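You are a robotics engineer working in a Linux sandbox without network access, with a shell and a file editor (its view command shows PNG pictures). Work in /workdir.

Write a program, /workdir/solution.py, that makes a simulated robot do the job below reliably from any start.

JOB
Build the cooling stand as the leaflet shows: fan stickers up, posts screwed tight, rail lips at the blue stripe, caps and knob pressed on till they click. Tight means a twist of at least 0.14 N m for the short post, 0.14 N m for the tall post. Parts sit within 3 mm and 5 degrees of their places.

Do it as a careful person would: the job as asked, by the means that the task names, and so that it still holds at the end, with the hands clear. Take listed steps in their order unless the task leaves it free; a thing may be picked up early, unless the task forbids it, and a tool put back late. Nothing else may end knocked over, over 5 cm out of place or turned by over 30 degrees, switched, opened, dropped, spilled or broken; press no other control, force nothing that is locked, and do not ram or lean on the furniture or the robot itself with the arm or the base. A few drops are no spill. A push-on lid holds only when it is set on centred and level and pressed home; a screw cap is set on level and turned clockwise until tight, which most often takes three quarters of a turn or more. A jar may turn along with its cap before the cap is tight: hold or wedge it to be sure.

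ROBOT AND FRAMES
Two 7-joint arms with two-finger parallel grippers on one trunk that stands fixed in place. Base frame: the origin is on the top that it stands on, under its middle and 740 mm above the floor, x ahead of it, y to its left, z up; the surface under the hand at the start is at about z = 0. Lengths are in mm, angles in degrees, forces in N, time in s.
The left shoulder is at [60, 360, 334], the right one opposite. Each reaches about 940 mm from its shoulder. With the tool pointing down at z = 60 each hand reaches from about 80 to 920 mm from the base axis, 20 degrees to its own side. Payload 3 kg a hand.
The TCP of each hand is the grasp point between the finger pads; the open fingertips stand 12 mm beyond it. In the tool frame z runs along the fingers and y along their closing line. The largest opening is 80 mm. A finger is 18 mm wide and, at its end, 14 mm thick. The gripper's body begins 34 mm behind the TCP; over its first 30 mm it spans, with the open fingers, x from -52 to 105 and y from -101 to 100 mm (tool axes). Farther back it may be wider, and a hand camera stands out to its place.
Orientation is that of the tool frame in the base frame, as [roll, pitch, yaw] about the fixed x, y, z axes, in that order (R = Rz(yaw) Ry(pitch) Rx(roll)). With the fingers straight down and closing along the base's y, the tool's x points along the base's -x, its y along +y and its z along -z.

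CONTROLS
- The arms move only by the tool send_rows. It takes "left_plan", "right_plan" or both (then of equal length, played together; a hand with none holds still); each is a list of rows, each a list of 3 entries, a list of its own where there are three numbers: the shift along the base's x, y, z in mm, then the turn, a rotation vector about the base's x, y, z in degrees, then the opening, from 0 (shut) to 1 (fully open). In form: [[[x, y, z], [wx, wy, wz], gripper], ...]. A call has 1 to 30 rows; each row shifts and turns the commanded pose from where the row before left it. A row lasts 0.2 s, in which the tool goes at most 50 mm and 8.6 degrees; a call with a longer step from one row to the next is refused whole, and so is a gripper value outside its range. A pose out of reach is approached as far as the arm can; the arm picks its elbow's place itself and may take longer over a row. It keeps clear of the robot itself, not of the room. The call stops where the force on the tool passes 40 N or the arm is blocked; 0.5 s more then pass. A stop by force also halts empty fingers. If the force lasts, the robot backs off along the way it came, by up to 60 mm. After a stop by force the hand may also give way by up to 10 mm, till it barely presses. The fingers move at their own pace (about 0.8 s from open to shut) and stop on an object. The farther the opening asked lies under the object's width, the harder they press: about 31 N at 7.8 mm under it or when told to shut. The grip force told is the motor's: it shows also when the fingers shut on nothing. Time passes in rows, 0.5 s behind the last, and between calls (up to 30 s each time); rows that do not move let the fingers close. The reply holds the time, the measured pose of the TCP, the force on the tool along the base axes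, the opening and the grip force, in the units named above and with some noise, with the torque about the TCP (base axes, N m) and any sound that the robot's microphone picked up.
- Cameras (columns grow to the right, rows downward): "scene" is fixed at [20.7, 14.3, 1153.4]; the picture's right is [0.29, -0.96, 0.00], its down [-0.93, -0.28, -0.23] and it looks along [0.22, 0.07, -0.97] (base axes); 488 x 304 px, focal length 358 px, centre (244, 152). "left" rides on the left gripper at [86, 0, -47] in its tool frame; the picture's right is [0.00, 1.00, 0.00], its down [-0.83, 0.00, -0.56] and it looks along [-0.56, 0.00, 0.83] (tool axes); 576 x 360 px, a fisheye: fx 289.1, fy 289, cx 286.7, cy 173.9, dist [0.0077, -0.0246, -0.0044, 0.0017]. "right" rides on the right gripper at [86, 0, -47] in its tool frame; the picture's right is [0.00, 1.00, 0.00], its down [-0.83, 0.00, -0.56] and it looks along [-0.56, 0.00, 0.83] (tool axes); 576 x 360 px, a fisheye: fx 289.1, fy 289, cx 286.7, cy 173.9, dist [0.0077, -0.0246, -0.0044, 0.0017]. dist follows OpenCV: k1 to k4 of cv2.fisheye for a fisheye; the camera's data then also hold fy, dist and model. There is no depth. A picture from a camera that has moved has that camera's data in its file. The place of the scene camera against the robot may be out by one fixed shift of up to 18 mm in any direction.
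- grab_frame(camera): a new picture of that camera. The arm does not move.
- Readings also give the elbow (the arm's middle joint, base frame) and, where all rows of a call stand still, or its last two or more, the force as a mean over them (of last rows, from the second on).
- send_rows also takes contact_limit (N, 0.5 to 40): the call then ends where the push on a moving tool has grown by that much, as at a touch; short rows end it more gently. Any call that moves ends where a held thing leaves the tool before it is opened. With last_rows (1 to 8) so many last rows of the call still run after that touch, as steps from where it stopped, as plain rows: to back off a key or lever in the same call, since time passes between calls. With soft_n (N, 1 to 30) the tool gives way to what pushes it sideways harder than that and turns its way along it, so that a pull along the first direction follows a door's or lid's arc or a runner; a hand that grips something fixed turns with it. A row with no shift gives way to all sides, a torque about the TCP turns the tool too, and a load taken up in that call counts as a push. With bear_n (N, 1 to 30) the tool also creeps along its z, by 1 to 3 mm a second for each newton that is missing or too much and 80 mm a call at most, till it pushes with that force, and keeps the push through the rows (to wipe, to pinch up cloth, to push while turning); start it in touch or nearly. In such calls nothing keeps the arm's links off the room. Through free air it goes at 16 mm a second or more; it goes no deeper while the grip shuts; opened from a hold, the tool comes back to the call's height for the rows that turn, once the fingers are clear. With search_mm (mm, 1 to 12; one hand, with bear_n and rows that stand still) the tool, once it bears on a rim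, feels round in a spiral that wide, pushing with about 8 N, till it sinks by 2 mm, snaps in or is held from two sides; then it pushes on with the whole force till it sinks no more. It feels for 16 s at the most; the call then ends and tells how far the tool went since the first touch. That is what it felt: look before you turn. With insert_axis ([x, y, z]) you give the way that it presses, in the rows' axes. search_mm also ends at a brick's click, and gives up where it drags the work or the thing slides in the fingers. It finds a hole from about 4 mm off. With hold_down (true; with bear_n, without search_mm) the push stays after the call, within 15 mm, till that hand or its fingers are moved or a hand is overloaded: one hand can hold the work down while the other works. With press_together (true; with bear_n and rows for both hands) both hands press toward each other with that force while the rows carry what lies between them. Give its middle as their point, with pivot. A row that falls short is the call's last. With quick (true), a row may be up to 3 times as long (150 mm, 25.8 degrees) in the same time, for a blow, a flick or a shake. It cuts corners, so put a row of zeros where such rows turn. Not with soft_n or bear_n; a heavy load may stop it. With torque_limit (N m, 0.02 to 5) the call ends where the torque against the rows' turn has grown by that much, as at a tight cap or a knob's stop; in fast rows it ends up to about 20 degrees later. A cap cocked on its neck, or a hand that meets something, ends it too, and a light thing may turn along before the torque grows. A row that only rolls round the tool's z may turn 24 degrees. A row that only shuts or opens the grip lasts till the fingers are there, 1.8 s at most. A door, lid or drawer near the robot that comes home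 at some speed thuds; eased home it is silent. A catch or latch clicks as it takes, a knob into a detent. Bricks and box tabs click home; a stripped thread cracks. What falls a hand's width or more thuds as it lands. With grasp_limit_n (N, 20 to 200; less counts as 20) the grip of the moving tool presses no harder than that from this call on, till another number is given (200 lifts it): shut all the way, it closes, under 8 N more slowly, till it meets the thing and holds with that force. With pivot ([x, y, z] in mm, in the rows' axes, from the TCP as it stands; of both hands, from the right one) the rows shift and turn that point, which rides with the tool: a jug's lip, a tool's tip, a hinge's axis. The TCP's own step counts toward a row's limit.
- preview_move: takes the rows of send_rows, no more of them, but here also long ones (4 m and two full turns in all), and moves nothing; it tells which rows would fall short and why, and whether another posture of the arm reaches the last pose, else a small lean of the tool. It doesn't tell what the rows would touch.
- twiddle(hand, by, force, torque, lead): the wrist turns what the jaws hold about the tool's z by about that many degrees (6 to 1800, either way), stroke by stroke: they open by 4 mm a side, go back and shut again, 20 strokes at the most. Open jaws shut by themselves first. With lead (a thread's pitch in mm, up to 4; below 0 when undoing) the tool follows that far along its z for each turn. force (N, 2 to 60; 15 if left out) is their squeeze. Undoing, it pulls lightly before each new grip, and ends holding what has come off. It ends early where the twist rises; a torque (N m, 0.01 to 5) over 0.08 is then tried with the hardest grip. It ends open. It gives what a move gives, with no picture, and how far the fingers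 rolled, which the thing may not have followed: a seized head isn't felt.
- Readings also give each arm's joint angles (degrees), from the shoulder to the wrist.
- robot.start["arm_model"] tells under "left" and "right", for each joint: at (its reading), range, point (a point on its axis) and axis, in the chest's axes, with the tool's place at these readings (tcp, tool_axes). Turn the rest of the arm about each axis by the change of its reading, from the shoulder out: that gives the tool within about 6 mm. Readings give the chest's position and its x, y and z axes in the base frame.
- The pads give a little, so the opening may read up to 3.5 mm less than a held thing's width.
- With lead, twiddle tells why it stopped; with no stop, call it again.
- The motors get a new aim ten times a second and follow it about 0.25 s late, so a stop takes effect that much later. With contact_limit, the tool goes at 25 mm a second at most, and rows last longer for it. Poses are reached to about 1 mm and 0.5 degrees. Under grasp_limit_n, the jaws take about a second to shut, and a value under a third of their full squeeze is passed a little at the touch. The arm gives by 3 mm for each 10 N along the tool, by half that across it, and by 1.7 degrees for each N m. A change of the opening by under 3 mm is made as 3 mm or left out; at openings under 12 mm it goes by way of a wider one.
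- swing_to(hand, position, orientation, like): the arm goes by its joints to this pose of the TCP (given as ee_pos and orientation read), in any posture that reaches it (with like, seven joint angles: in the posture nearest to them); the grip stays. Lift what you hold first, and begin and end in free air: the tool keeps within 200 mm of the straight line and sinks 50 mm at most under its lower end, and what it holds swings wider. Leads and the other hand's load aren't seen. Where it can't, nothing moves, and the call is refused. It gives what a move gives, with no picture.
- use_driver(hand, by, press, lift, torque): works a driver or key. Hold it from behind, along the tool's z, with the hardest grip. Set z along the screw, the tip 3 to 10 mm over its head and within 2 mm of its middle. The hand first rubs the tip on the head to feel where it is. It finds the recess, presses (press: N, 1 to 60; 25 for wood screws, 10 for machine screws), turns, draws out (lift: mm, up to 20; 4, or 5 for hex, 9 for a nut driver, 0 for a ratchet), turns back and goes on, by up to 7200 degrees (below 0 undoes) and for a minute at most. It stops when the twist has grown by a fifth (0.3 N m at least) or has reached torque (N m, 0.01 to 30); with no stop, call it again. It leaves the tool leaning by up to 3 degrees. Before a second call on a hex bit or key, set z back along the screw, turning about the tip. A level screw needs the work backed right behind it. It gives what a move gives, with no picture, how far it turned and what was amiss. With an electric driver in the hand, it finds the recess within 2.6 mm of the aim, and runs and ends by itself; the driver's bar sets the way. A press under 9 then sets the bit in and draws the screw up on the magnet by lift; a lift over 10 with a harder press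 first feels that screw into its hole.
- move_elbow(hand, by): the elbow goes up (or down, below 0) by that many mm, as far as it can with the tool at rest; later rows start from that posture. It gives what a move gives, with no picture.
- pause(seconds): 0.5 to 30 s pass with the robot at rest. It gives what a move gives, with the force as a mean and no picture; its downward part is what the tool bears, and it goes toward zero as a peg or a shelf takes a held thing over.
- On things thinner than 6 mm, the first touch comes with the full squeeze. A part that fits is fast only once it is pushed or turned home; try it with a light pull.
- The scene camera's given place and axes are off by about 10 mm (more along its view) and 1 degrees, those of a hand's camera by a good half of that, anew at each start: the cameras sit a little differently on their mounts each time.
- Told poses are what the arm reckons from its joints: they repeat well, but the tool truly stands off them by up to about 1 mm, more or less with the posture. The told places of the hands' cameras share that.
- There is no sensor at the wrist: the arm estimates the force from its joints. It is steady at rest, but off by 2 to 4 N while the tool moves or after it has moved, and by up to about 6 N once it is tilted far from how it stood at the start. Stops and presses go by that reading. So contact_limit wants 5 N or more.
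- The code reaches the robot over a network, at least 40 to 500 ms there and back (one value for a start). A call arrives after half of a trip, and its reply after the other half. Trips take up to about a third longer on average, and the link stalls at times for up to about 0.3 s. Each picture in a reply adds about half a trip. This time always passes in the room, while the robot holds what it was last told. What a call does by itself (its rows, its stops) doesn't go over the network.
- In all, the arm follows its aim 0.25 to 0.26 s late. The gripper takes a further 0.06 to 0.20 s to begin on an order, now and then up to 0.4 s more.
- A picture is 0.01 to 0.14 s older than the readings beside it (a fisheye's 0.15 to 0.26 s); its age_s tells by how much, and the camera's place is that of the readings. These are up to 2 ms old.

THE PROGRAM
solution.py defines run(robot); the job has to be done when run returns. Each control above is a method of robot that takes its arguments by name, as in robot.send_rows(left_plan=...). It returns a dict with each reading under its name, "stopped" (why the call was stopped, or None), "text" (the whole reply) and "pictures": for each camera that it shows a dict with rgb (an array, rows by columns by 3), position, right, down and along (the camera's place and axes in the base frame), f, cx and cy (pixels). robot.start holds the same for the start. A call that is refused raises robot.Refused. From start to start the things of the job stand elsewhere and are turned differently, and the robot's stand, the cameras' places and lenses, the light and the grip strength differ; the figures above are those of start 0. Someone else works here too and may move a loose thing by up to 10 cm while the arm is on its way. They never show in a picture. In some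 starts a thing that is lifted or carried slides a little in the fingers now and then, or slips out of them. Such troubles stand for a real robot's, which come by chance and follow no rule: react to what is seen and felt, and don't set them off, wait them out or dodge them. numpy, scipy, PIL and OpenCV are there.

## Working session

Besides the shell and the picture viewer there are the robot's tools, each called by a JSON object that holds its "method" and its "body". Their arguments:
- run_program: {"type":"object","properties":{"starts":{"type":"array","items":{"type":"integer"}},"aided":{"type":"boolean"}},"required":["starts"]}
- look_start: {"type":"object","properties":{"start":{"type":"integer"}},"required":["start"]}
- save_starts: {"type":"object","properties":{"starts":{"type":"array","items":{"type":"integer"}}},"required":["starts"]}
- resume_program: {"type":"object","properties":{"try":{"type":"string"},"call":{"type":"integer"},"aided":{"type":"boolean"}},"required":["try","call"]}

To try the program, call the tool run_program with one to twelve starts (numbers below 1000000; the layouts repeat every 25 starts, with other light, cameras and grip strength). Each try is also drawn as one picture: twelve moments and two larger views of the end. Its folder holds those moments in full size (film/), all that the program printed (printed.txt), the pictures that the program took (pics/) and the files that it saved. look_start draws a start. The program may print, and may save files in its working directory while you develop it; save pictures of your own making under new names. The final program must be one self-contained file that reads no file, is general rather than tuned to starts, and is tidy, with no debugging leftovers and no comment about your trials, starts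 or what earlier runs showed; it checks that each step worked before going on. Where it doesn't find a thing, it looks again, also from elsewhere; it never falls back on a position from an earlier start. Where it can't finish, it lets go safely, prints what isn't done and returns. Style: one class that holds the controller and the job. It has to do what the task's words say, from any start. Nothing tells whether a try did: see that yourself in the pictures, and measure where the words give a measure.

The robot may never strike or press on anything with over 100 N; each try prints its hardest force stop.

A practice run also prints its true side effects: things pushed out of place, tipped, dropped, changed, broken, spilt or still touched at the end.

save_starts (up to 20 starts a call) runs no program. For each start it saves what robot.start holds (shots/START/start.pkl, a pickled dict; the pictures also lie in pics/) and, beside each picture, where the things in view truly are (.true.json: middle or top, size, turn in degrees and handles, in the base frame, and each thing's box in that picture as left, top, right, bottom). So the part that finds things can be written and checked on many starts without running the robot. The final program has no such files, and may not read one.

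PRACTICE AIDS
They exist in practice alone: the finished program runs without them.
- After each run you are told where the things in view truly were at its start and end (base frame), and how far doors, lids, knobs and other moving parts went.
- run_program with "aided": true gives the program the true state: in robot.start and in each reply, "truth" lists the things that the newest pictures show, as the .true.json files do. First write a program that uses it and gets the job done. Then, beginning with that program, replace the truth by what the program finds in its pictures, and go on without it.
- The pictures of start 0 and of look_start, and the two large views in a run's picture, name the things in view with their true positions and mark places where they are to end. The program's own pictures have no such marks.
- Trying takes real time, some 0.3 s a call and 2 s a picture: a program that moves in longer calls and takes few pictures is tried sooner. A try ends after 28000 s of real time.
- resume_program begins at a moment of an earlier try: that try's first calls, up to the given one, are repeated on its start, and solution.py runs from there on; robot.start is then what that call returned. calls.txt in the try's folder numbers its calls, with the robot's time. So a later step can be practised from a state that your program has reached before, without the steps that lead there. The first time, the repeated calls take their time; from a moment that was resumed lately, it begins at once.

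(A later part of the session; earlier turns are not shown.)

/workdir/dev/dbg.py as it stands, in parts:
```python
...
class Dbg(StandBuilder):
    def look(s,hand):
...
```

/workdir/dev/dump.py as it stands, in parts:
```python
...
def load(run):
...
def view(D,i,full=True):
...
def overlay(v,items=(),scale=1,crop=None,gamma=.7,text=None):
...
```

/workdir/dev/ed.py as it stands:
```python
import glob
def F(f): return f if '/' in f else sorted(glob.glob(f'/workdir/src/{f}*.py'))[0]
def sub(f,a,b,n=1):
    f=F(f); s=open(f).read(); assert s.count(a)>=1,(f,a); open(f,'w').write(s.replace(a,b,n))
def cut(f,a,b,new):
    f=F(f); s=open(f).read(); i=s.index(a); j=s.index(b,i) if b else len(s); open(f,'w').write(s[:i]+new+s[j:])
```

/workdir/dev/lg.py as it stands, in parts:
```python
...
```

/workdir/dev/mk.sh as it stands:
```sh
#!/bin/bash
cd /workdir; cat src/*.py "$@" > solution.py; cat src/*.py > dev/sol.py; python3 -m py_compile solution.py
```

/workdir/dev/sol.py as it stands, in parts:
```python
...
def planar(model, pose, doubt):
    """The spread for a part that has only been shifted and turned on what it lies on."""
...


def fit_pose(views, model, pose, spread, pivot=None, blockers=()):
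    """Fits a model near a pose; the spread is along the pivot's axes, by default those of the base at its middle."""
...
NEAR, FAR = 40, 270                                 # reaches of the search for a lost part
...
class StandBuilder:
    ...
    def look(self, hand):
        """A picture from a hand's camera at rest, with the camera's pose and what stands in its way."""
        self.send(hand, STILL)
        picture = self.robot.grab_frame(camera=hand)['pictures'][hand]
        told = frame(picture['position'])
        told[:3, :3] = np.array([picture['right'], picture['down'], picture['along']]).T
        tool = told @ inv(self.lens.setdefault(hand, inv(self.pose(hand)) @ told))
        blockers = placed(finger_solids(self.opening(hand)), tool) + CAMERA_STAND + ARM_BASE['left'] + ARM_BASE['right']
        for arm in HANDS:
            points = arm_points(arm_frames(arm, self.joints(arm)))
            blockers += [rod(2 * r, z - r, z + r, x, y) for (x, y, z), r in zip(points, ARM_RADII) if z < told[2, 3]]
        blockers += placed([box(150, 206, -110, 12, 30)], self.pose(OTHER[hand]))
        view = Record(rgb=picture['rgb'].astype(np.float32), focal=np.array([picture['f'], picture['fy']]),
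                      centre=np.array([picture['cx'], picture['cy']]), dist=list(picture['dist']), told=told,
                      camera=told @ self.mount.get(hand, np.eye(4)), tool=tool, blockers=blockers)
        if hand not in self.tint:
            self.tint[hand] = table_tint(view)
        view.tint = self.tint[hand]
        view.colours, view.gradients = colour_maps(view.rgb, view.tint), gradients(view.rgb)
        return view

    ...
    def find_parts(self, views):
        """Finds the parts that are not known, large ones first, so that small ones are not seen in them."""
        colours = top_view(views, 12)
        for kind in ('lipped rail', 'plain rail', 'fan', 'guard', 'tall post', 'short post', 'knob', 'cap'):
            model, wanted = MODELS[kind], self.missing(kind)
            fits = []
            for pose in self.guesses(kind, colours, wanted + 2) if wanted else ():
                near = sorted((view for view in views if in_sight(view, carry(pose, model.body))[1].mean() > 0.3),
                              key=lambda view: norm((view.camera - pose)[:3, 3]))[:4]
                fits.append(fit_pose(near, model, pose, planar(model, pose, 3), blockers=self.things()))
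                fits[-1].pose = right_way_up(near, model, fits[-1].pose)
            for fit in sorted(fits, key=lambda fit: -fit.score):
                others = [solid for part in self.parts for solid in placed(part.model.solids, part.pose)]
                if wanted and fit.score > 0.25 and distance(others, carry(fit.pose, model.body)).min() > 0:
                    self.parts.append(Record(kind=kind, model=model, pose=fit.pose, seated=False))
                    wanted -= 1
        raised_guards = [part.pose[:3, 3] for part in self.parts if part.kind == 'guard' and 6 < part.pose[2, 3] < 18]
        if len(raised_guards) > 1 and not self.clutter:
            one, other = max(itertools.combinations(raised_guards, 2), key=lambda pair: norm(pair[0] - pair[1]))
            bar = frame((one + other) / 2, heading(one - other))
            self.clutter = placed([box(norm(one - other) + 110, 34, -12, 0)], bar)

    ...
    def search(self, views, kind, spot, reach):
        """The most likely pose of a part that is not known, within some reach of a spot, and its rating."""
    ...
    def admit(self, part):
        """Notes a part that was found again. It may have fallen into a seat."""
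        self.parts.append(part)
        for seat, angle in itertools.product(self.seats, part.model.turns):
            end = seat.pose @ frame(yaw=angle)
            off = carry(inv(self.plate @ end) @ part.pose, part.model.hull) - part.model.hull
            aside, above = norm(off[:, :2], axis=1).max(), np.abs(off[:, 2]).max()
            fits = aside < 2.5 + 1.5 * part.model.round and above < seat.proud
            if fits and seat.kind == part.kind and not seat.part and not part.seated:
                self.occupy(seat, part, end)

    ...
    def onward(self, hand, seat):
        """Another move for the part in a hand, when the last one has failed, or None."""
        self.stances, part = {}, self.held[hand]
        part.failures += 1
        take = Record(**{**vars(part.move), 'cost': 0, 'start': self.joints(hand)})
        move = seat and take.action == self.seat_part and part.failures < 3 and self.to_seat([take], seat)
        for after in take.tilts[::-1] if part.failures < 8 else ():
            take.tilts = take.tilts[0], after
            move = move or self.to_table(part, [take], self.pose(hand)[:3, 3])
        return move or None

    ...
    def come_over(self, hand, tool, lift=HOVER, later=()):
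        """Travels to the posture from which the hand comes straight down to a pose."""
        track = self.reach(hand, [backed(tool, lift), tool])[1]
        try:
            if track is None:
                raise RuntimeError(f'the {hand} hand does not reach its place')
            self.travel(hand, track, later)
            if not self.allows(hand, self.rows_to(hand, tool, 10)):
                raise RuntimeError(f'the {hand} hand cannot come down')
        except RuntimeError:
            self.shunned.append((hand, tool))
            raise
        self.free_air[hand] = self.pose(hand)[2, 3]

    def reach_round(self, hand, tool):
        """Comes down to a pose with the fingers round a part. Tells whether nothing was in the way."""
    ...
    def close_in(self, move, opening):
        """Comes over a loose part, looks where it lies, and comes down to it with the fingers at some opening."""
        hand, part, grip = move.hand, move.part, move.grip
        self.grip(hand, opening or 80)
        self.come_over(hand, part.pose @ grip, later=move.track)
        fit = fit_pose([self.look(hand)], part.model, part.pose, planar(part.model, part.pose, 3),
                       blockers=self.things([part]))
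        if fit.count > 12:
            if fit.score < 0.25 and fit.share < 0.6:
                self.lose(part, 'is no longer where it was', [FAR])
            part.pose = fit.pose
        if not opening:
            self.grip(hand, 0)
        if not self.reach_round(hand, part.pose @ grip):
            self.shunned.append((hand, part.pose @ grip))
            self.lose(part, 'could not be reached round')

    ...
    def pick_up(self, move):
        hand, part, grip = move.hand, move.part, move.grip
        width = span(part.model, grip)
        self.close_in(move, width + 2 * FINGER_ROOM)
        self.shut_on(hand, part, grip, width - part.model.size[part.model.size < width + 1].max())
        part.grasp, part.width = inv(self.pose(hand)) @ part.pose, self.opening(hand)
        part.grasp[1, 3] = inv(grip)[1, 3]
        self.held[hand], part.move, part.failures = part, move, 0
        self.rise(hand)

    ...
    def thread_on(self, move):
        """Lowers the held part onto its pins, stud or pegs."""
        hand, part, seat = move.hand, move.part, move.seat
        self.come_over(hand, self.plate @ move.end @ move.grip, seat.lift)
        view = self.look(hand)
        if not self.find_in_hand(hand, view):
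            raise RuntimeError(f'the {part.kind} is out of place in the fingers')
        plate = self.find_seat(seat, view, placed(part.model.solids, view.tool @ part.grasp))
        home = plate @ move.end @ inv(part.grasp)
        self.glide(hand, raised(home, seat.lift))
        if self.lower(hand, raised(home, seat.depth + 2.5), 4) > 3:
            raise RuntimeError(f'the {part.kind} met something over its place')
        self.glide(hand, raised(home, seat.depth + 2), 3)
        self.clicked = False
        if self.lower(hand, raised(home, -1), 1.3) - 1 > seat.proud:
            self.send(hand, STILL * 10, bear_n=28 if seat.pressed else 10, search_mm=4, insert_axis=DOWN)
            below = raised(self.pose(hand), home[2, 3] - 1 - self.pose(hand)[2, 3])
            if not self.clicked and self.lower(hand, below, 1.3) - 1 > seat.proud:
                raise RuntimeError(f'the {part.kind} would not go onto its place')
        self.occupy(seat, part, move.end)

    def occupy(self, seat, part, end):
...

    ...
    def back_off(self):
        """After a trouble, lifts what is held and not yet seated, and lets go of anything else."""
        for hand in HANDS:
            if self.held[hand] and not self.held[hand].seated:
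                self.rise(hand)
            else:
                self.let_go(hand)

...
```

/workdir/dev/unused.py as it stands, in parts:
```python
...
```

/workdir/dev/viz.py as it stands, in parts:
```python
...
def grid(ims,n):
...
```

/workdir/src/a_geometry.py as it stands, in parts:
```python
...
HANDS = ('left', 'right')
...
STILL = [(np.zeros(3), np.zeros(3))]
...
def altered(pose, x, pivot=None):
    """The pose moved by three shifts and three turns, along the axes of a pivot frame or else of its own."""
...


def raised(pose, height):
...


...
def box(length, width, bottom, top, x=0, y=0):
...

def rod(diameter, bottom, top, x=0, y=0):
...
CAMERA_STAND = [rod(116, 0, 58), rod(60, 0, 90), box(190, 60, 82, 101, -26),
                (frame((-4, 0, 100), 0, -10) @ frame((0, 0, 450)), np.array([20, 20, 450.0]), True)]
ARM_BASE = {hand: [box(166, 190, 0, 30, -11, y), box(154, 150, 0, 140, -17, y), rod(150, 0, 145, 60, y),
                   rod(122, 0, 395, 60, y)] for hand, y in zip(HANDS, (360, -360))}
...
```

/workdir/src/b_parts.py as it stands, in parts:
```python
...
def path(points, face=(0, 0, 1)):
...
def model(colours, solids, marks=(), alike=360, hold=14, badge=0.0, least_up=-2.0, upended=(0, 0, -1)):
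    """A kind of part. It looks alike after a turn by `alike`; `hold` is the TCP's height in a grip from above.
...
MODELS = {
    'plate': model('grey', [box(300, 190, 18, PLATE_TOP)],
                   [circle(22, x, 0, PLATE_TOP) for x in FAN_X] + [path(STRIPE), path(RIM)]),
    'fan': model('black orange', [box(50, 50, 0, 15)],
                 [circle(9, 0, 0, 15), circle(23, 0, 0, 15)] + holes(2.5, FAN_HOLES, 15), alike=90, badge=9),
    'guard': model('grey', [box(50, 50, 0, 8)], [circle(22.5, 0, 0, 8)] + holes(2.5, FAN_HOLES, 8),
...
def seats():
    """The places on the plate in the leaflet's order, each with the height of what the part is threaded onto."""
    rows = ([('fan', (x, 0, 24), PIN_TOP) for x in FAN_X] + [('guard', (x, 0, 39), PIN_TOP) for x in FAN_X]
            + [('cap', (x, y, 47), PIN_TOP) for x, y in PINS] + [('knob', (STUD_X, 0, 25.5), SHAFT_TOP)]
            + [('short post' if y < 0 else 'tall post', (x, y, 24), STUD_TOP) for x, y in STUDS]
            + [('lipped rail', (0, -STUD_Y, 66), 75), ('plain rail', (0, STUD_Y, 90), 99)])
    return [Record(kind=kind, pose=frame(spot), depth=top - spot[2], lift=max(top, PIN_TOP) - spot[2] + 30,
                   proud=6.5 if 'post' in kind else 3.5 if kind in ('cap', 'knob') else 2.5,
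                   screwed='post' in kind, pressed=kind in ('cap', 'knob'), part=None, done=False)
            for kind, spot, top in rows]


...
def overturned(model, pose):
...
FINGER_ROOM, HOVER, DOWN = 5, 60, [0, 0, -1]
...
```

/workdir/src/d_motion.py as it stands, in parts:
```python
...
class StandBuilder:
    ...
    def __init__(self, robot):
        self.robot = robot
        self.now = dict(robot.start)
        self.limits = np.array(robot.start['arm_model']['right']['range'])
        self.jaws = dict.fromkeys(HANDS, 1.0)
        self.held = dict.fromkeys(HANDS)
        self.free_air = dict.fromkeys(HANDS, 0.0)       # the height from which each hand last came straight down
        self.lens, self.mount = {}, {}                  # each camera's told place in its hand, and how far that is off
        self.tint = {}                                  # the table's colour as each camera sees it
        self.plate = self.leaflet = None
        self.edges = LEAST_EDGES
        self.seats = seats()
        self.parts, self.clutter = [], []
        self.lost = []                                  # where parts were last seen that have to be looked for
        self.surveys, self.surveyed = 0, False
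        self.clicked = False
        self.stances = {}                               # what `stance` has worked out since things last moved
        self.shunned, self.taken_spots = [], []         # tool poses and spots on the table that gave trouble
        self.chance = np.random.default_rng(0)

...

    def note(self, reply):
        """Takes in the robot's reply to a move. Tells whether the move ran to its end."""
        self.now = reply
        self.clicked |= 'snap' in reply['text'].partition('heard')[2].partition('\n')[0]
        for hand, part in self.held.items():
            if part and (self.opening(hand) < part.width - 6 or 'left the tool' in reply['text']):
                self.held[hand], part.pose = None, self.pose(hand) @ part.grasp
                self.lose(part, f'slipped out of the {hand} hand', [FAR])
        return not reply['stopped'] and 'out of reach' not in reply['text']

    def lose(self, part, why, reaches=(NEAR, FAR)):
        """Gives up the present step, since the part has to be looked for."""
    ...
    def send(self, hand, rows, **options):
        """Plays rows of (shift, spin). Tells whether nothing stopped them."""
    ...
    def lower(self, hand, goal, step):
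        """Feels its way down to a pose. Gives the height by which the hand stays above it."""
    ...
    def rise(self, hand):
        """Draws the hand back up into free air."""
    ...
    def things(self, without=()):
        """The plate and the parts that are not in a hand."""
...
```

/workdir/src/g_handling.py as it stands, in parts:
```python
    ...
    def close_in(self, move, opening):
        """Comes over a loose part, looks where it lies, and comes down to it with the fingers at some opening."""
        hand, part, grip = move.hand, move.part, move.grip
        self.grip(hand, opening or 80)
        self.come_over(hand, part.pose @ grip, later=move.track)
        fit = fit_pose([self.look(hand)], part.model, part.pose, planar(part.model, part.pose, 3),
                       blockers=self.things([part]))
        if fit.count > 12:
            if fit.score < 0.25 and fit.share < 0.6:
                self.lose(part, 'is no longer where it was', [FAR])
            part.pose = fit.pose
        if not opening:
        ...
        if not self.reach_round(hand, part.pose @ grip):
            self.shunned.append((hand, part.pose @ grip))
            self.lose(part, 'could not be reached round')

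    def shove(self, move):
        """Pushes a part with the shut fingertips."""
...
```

```bash
cd /workdir && cat > dev/t61.py <<'E'
import sys; sys.path.insert(0,'/workdir/dev')
from dump import *
import glob,os
for d in sorted(glob.glob('/workdir/runs/03[23]_*')):
    run=os.path.basename(d); D=load(run); out=[]
    for who,ids,kind,pose,spread,pivot,bl,res in D['fits']:
        if who=='close_in' and 'post' in kind and abs(pose[2,2])<.5:
            m=MODELS[kind]; v=view(D,ids[0])
            other=altered(pose,(0,0,0,180,0,0),pose@m.solids[0][0])
            f=[fit_pose([v],m,p,spread,pivot,bl) for p in (pose,other)]
            out.append(f'{kind[0]} {f[0].share:.2f}/{f[1].share:.2f}')
    print(run,' | '.join(out))
E
python dev/t61.py
```

```text
032_start25 s 0.84/0.67 | s 0.90/0.80 | t 0.83/0.72 | t 0.73/0.68 | t 0.90/0.78 | t 0.79/0.70
032_start26 s 0.91/0.76 | t 0.71/0.64 | t 0.72/0.64 | t 0.72/0.62
032_start29 s 0.73/0.69 | s 0.85/0.78 | t 0.80/0.74 | t 0.80/0.71 | t 0.77/0.78 | t 0.80/0.73
032_start30 s 0.96/0.74 | s 0.90/0.83 | s 0.92/0.77 | t 0.05/0.06 | t 0.70/0.64
032_start31 s 0.92/0.79 | s 0.76/0.74 | s 0.59/0.61 | t 0.55/0.42 | t 0.74/0.62 | t 0.70/0.63
032_start34 s 0.85/0.70 | t 0.65/0.57 | t 0.68/0.60
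032_start37 s 0.94/0.80 | s 0.90/0.79 | t 0.80/0.68 | t 0.93/0.82 | t 0.80/0.71
033_start38 s 0.88/0.72 | t 0.75/0.63 | t 0.75/0.67
033_start39 s 0.80/0.66 | s 0.78/0.69 | t 0.75/0.67 | t 0.70/0.60
033_start41 s 0.88/0.85 | t 0.78/0.62 | t 0.71/0.68 | t 0.70/0.61
033_start42 s 0.84/0.79 | t 0.78/0.68 | t 0.84/0.75 | t 0.75/0.75
033_start43 s 0.73/0.72 | s 0.87/0.74 | s 0.82/0.78 | t 0.61/0.51
033_start47 s 0.81/0.69 | s 0.66/0.84 | s 0.91/0.76 | t 0.77/0.81 | t 0.70/0.64
033_start52 s 0.75/0.72 | s 0.67/0.68 | s 0.87/0.76 | t 0.70/0.64 | t 0.88/0.87 | t 0.73/0.66
033_start98 s 0.82/0.59 | t 0.66/0.55 | t 0.70/0.60
```

```bash
cd /workdir && python dev/lg.py 033_start43 404 414 q | cut -c1-300; echo; grep "TROUBLE\|MOVE\|SEEK\|ONWARD\|fit close_in cap" runs/033_start98/debug.log | sed -n 12,40p | cut -c1-170; python dev/dump.py 2 full+ 033_start98:$(grep "TROUBLE #479\|TROUBLE #522" runs/033_start98/debug.log | sed -E 's/.* v([0-9]+) .*/\1/' | paste -sd,)
```

```text
#404 swing_to hand=left positi=[532,157,435] orient=[174,12,151] like=[19,-16,5,124,-4,60,-3] -> t658.9 [532.1,157.2,434.5] [174.5,11.5,150.4] F[0.3,-0.2,-1] T-0.21 w30.2 g0.1 q[19,-16,5,124,-4,60,-4]
#405 swing_to hand=left positi=[471,330,576] orient=[176,18,173] like=[2,-35,2,122,-2,75,-2] -> t661.0 [471.3,330.4,575.8] [176.1,18.1,173] F[-0.1,-0.2,-0.7] T06 w30.2 g0.1 q[2,-35,2,122,-2,75,-2]
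#406 swing_to hand=left positi=[403,392,630] orient=[178,22,-176] like=[-6,-45,1,121,-1,83,-1] -> t662.1 [403.1,392,629.8] [177.7,21.6,-175.7] F[0.8,-0.1,0.6] T-0.16 w30.2 g0.2 q[-6,-45,1,121,-1,82,0]
#407 swing_to hand=left positi=[320,430,669] orient=[-180,25,-165] like=[-15,-55,0,120,0,90,0] -> t663.3 [319.8,428.9,669.6] [180,25.1,-164.9] F[2.6,-1.2,-0.3] T01 w30.2 g0.0 q[-14,-55,0,120,0,90,0]
#408 swing_to hand=right positi=[474,-246,642] orient=[137,84,-169] like=[36,-51,-20,142,70,30,-83] -> t667.0 [474.2,-245.8,641.2] [137.4,83.5,-169] F[-2.1,1.9,-2] T-0.48 w34.7 g0.1 q[-1,-46,0,141,88,54,-88]
TROUBLE #408 v49 the right arm did not reach its posture
MOVE #408 set_down short post at [ 301. -205.   13.] l13 (-32,58) [290. 205.   0.]
#409 L(1,0,0,0.44) -> t670.9 [319.5,429.2,669] [179.9,24.9,-165.1] F[2.6,-1.2,0.1] T06 w35.3 g0.0 q[-14,-55,0,120,0,90,0]
#410 swing_to hand=right positi=[343,-204,726] orient=[170,57,-133] like=[7,-55,0,125,44,72,-44] -> t672.8 [342.2,-204,725.7] [169.7,56.7,-133.7] F[-0.4,-0.2,-3.1] T-0.24 w34.7 g0.0 q[7,-55,0,125,44,72,-44]
#411 swing_to hand=right positi=[224,-316,788] orient=[-180,45,-165] like=[15,-65,0,110,0,90,0] -> t674.8 [224.5,-316.9,788.4] [-179.8,45.3,-165] F[-0.8,0.2,-0.4] T-0.13 w34.7 g0.0 q[15,-65,0,110,0,90,0]
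#412 swing_to hand=left positi=[534,132,444] orient=[-161,-24,41] like=[11,1,25,102,-27,91,-96] -> t678.0 [534.1,131.4,444] [-161.4,-24.3,40.6] F[1.5,0.2,0.9] T0.1 w35.3 g0.0 q[12,1,24,102,-27,92,-96]
#413 swing_to hand=left positi=[300,-207,113] orient=[180,32,-111] like=[37,56,51,85,-54,93,-192] -> t681.1 [299.8,-207.7,113.2] [-179.9,32.2,-111.5] F[1.3,-0.7,0.7] T0.06 w35.3 g0.1 q[38,55,49,85,-53,92,-193]
#414 swing_to hand=left positi=[300,-207,78] orient=[180,32,-111] like=[39,58,46,84,-53,89,-192] -> t682.1 [299.5,-208.3,77.7] [-179.9,32.2,-111.3] F[2.2,-0.1,0.8] T0.12 w35.3 g0.1 q[39,58,47,84,-54,90,-192]

 fit close_in cap v48 x[ 0.  -0.7  0.   0.   0.   0. ] d[0.1 0.2 0. ] share 0.97 n78 fill 0.99
MOVE #347 seat_part cap at [ 221. -109.    7.] l10 (0, 0)
 fit close_in cap v50 x[-0.8 -0.2  0.   0.   0.   0. ] d[0.2 0.1 0. ] share 1.00 n78 fill 1.00
MOVE #374 seat_part cap at [ 366. -167.    7.] r9 (0, 0)
 fit close_in cap v52 x[0.7 0.3 0.  0.  0.  0. ] d[0.2 0.1 0. ] share 1.00 n78 fill 0.97
MOVE #404 seat_part cap at [ 154. -231.    7.] l23 (0, 0)
 fit close_in cap v54 x[0.1 0.1 0.  0.  0.  0. ] d[0.2 0.2 0. ] share 0.94 n78 fill 0.94
MOVE #435 seat_part cap at [ 252. -347.    7.] l19 (0, 0)
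 fit close_in cap v56 x[-1.   0.5  0.   0.   0.   0. ] d[0.2 0.2 0. ] share 1.00 n78 fill 0.97
MOVE #472 shove cap at [ 82. -26.   7.] l15  by [ -27. -102.    0.] tilt 45
 fit close_in cap v58 x[ 5.5 -0.7  0.   0.   0.   0. ] d[0.3 0.4 0. ] share 0.26 n78 fill 0.42
TROUBLE #479 v58 the cap is no longer where it was
SEEK 3 #498 v59-62 10s cap [ 82. -26.   7.] [270] (2.4, [80.0, -26.0, 5.0]) []
SEEK 4 #516 v63-66 12s cap [ 80. -26.   6.] [40] (2.3, [81.0, -27.0, 5.0]) [('cap', [81, -26, 6], 'up')]
MOVE #516 shove cap at [ 81. -26.   6.] l14  by [ -25. -103.    0.] tilt 45
 fit close_in cap v67 x[-2.   0.3  0.   0.   0.   0. ] d[0.3 0.7 0. ] share 0.25 n56 fill 0.00
TROUBLE #522 v67 the cap is no longer where it was
SEEK 5 #542 v68-71 10s cap [ 81. -26.   6.] [270] (2.4, [80.0, -27.0, 6.0]) []
SEEK 6 #560 v72-75 13s cap [ 80. -27.   6.] [40] (2.3, [81.0, -26.0, 6.0]) [('cap', [80, -26, 6], 'up')]
MOVE #560 rake lipped rail at [422. 446.   7.] l9 cap by [-21. -63.   0.] tilt 12
SEEK 7 #610 v79-83 12s lipped rail [422. 446.   7.] (40, 270) (2.5, [423.0, 446.0, 7.0]) [('lipped rail', [423, 446, 7], 'up')]
SEEK 8 #626 v84-86 8s cap [ 62. -84.   6.] (40, 270) (2.5, [61.0, -84.0, 5.0]) [('cap', [61, -84, 6], 'up')]
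MOVE #626 set_down cap at [ 61. -84.   6.] l4 (-15, -15) [170. -60.   0.]
 fit close_in cap v87 x[-0.4 -0.4  0.   0.   0.   0. ] d[0.1 0.1 0. ] share 1.00 n78 fill 1.00
SEEK 9 #664 v89-93 14s cap [170. -60.   7.] (40, 270) (2.4, [170.0, -60.0, 6.0]) [('cap', [170, -60, 6], 'up')]
MOVE #664 seat_part cap at [170. -60.   6.] r12 (0, 0)
 fit close_in cap v94 x[0.6 0.3 0.  0.  0.  0. ] d[0.1 0.2 0. ] share 1.00 n78 fill 1.00
MOVE #692 seat_part knob at [258. -35.   8.] r8 (0, 0)
MOVE #718 seat_part short post at [386. -44.  21.] r2 (0, 0)
```

View /workdir/m.png

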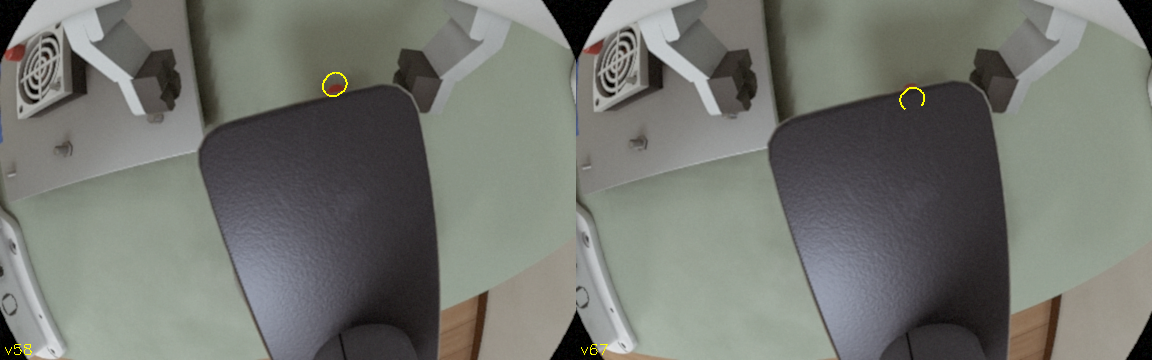

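```bash
cd /workdir && grep -n "CAMERA_STAND =\|ARM_BASE =\|BASE_COLUMNS =" -A2 src/*.py | cut -c1-200; cat > dev/t62.py <<'E'
import sys; sys.path.insert(0,'/workdir/dev')
from dump import *
m=model('black',CAMERA_STAND)
ims=[]
for run,ids in (('033_start98',(58,59,61,63)),('033_start47',(78,))):
    D=load(run)
    for i in ids:
        v=view(D,i,False); v.blockers=[]
        ims.append(overlay(v,[(m,np.eye(4),[])],.9)); print(v.camera[:3,3])
cv2.imwrite('/workdir/m.png',grid(ims,3))
E
python dev/t62.py
```

```text
src/a_geometry.py:178:CAMERA_STAND = [rod(116, 0, 58), rod(60, 0, 90), box(190, 60, 82, 101, -26),
src/a_geometry.py-179-                (frame((-4, 0, 100), 0, -10) @ frame((0, 0, 450)), np.array([20, 20, 450.0]), True)]
src/a_geometry.py:180:ARM_BASE = {hand: [box(166, 190, 0, 30, -11, y), box(154, 150, 0, 140, -17, y), rod(150, 0, 145, 60, y),
src/a_geometry.py-181-                   rod(122, 0, 395, 60, y)] for hand, y in zip(HANDS, (360, -360))}
src/a_geometry.py:182:BASE_COLUMNS = [rod(150, 0, 145, 60, y) for y in (360, -360)]
src/a_geometry.py-183-
src/a_geometry.py-184-
[ 68.6   5.2 170.2]
[ 88.  -30.2 270.7]
[220.3 -25.1 194.3]
[ 86.8 -31.  180.3]
[ 395.2 -276.5   69.6]
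```

View /workdir/m.png

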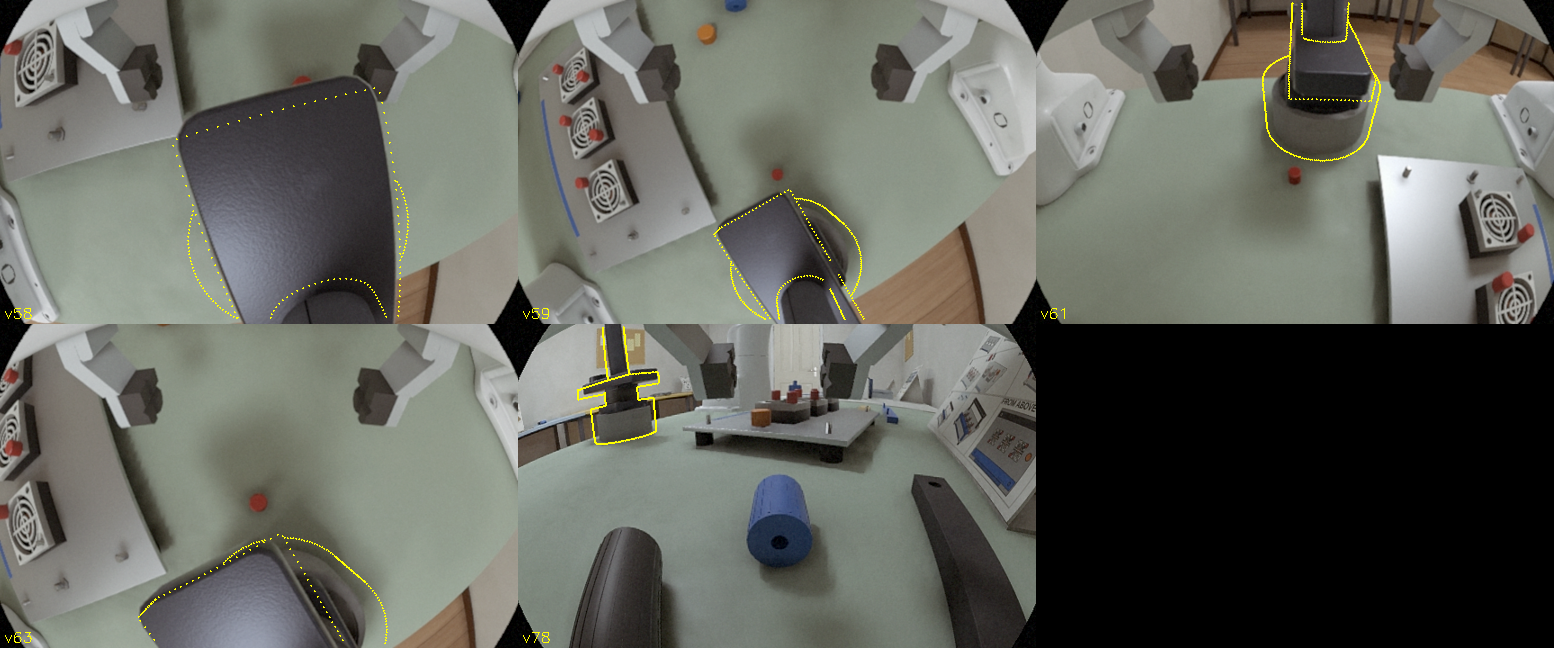

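```bash
cd /workdir && cat > dev/t63.py <<'E'
import re,glob,numpy as np,collections
R=collections.defaultdict(list)
for f in sorted(glob.glob('/workdir/runs/03[0-9]_*/debug.log')):
    L=[l.strip() for l in open(f)]
    for i,l in enumerate(L):
        if l.startswith('fit close_in'):
            kind=re.search(r'close_in (.*?) v\d',l)[1]
            F=lambda k: float(re.search(r' F\[[^,]*,[^,]*,([^\]]*)\]',k)[1])
            b=F(L[i-3])
            for j in range(i+3,i+7):
                if re.search(r'=\(1, \[0.0, 0.0, 0.0\], \[0.0, 0.0, 0.0\], 0.0\)',L[j]) and re.search(r'=\(\d+, \[-?0.0, -?0.0, [56]',L[j+1]):
                    R[kind].append((round(F(L[j+1])-b,1),f.split('/')[3],L[j+1][:5])); break
for k,v in R.items():
    a=np.array([x[0] for x in v]); print(k,len(a),np.percentile(a,[5,50,95]).round(1),sorted(v)[:4])
E
python dev/t63.py; sed -n 150,327p src/b_parts.py | grep -n "def overturned" -A6
```

```text
lipped rail 48 [-3.4 -1.6  0.2] [(-5.4, '031_start14', '#391 '), (-3.8, '031_start13', '#265 '), (-3.4, '031_start9', '#228 '), (-3.4, '031_start9', '#78 s')]
plain rail 28 [-3.8 -2.  -0.6] [(-4.3, '031_start9', '#152 '), (-3.8, '032_start31', '#1203'), (-3.7, '031_start1', '#498 '), (-3.4, '030_start13', '#73 s')]
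fan 65 [-2.6 -1.   0.9] [(-3.2, '032_start37', '#90 s'), (-3.0, '032_start25', '#67 s'), (-2.8, '033_start42', '#160 '), (-2.6, '032_start29', '#76 s')]
guard 51 [-3.  -0.9  1.2] [(-3.4, '033_start98', '#302 '), (-3.0, '033_start41', '#226 '), (-3.0, '033_start47', '#228 '), (-2.9, '033_start38', '#180 ')]
cap 129 [-2.6 -0.8  0.7] [(-3.5, '033_start39', '#381 '), (-3.4, '030_start22', '#215 '), (-3.2, '032_start34', '#316 '), (-3.2, '032_start37', '#422 ')]
knob 17 [-3.1 -0.8  0.9] [(-3.4, '032_start37', '#564 '), (-3.0, '030_start22', '#457 '), (-2.2, '032_start25', '#413 '), (-1.9, '032_start29', '#451 ')]
short post 59 [-2.4 -0.4  0.8] [(-2.7, '033_start43', '#472 '), (-2.6, '032_start30', '#522 '), (-2.6, '033_start47', '#510 '), (-2.4, '032_start25', '#589 ')]
tall post 71 [-2.8 -1.   0.8] [(-9.9, '033_start98', '#1310'), (-7.9, '033_start98', '#1433'), (-7.8, '033_start98', '#1360'), (-2.9, '032_start29', '#1061')]
35:def overturned(model, pose):
36-    return altered(pose, (0, 0, 0, 180, 0, 0), pose @ model.solids[0][0])
37-
38-
39-def settled(model, pose):
40-    """The pose in which the part comes to rest when it is let go on the table."""
41-    return resting(model, levelled(model, pose))
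```

```bash
cd /workdir && cp -r src dev/src_v5 && cat > /tmp/e.py <<'E'
import sys; sys.path.insert(0,'/workdir/dev')
from ed import *
sub('b_p',"proud=6.5 if","proud=8 if")
sub('d_m',"""        self.lens, self.mount = {}, {} ""","""        self.tare = dict.fromkeys(HANDS, 0.0)           # the weight that it bore there
        self.lens, self.mount = {}, {} """)
sub('d_m',"""    def note(self, reply):""","""    def weight(self, hand):
        return -self.now[hand + '_contact_force'][2]

    def note(self, reply):""")
sub('g_h',"""        self.free_air[hand] = self.pose(hand)[2, 3]

    def reach_round""","""        self.free_air[hand], self.tare[hand] = self.pose(hand)[2, 3], self.weight(hand)

    def lift(self, hand):
        \"\"\"Lifts the held part. If the plate comes along, the part is fast in a seat, and is set back.\"\"\"
        part, tool, height = self.held[hand], self.pose(hand), self.free_air[hand]
        self.rise(hand)
        for seat in self.seats if height > tool[2, 3] + 20 and self.weight(hand) > self.tare[hand] + 5.5 else ():
            if seat.kind == part.kind and norm((self.plate @ seat.pose - tool @ part.grasp)[:2, 3]) < 10:
                self.free_air[hand] = height
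                self.lower(hand, tool, 2)
                self.occupy(seat, part, seat.pose)
                raise RuntimeError(f'the {part.kind} is fast on the plate')

    def reach_round""")
sub('g_h',"""        fit = fit_pose([self.look(hand)], part.model, part.pose, planar(part.model, part.pose, 3),
                       blockers=self.things([part]))
        if fit.count > 12:
            if fit.score < 0.25 and fit.share < 0.6:
                self.lose(part, 'is no longer where it was', [FAR])
""","""        view = self.look(hand)
        fit, reverse = (fit_pose([view], part.model, pose, planar(part.model, pose, 3), blockers=self.things([part]))
                        for pose in (part.pose, overturned(part.model, part.pose)))
        if fit.count > 12:
            if fit.score < 0.25 and fit.share < 0.6:
                self.lose(part, 'is no longer where it was', [FAR])
            if 'post' in part.kind and reverse.share > fit.share + 0.07:
                self.lose(part, 'seems to lie the other way round')
""")
sub('g_h',"""part.failures = part, move, 0
        self.rise(hand)""","""part.failures = part, move, 0
        self.lift(hand)""")
sub('g_h',"""            self.send(hand, STILL * 10, bear_n=28 if seat.pressed else 10, search_mm=4, insert_axis=DOWN)
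            below = raised(self.pose(hand), home[2, 3] - 1 - self.pose(hand)[2, 3])
            if not self.clicked and self.lower(hand, below, 1.3) - 1 > seat.proud:
""","""            free = self.send(hand, STILL * 10, bear_n=28 if seat.pressed else 10, search_mm=4, insert_axis=DOWN)
            caught = self.clicked or (seat.screwed and not free)
            below = raised(self.pose(hand), home[2, 3] - 1 - self.pose(hand)[2, 3])
            if not caught and self.lower(hand, below, 1.3) - 1 > seat.proud:
""")
sub('h_j',"""not self.held[hand].seated:
                self.rise(hand)""","""not self.held[hand].seated:
                self.lift(hand)""")
sub('f_p',"part.failures < 8","part.failures < 6")
sub('e_s',"self.parts.append(Record(kind=kind, model=model, pose=fit.pose, seated=False))","self.admit(Record(kind=kind, model=model, pose=fit.pose, seated=False))")
sub('e_s',"""tool) + CAMERA_STAND + ARM_BASE['left'] + ARM_BASE['right']""","""tool) + SCREENS""")
sub('e_s',"Notes a part that was found again. It may have fallen into a seat.","Notes a part that was found. It may have fallen into a seat.")
sub('a_g',"""BASE_COLUMNS = [rod(150, 0, 145, 60, y) for y in (360, -360)]
""","""BASE_COLUMNS = [rod(150, 0, 145, 60, y) for y in (360, -360)]
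SCREENS = CAMERA_STAND + [box(204, 72, 82, 104, -26)] + ARM_BASE['left'] + ARM_BASE['right']
""")
E
python /tmp/e.py && bash dev/mk.sh dev/dbg.py; python dev/unused.py | tail -5
```

```text
unused: ['__init__']
attrs []
no doc ['frame', 'carry', 'raised', 'heading', 'box', 'rod', 'placed', 'link_turn', 'tool_pose', 'on_link', 'arm_points', 'path', 'upright', 'middle', 'lean_of', 'overturned', 'stands', 'tilt_of', 'span', 'in_picture', 'sample', 'blurred', 'ramp', 'mean_under', 'morph', 'run', 'misses', '__init__', 'pose', 'joints', 'opening', 'weight', 'plan', 'rows_to', 'grip', 'fixtures', 'follow', 'missing', 'lies_on_plate', 'next_move', 'pick_up', 'occupy', 'holder', 'room', 'match', 'scene', 'misses', 'match', 'match', 'direct', 'turned_over', 'ready']
```

```bash
cd /workdir && cat > /tmp/e.py <<'E'
import sys; sys.path.insert(0,'/workdir/dev')
from ed import *
sub('g_h',"""        view = self.look(hand)
        fit, reverse""","""        self.shunned.append((hand, part.pose @ grip))
        view = self.look(hand)
        fit, reverse""")
sub('g_h',"""            self.shunned.append((hand, part.pose @ grip))
            self.lose(part, 'could not be reached round')
""","""            self.lose(part, 'could not be reached round')
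        self.shunned.pop()
""")
E
python /tmp/e.py && bash dev/mk.sh dev/dbg.py && grep -n "def close_in" -A24 src/g_handling.py; cat dev/chk.py; du -sh runs; df -h /workdir | tail -1
```

```text
40:    def close_in(self, move, opening):
41-        """Comes over a loose part, looks where it lies, and comes down to it with the fingers at some opening."""
42-        hand, part, grip = move.hand, move.part, move.grip
43-        self.grip(hand, opening or 80)
44-        self.come_over(hand, part.pose @ grip, later=move.track)
45-        self.shunned.append((hand, part.pose @ grip))
46-        view = self.look(hand)
47-        fit, reverse = (fit_pose([view], part.model, pose, planar(part.model, pose, 3), blockers=self.things([part]))
48-                        for pose in (part.pose, overturned(part.model, part.pose)))
49-        if fit.count > 12:
50-            if fit.score < 0.25 and fit.share < 0.6:
51-                self.lose(part, 'is no longer where it was', [FAR])
52-            if 'post' in part.kind and reverse.share > fit.share + 0.07:
53-                self.lose(part, 'seems to lie the other way round')
54-            part.pose = fit.pose
55-        if not opening:
56-            self.grip(hand, 0)
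57-        if not self.reach_round(hand, part.pose @ grip):
58-            self.lose(part, 'could not be reached round')
59-        self.shunned.pop()
60-
61-    def shove(self, move):
62-        """Pushes a part with the shut fingertips."""
63-        hand, part = move.hand, move.part
64-        self.close_in(move, 0)
import sys,re,glob
for r in sorted(glob.glob(f'/workdir/runs/{sys.argv[1]}_*')):
    L=open(r+'/debug.log').read().split('\n'); out=[]; tw=[]; cur=[]
    for i,l in enumerate(L):
        if l.startswith('TROUBLE'): out.append(l[8:80])
        if 'leant' in l: out.append('LEANT '+l[:8])
        if re.search(r'stopped \(\w+ hand\): (?!.*(touch|torque|twist|grown))',l): out.append('STOP '+l[:20]+l[l.find('stopped ('):][:70])
        if l.startswith(' stroke'): cur.append(float(l.split()[-1]))
        if l.startswith(' fit check_seat') and len(cur)>2: tw.append((len(cur),cur[-3:]))
        if l.startswith(' fit check_seat'): cur=[]
    print('==',r[-11:],'snaps',sum('snap' in l.partition('heard')[2] for l in L),tw,L[-2][4:40]); print('   '+'\n   '.join(out))
3.6G	runs
/dev/vda        252G  5.6G   76G   7% /
```

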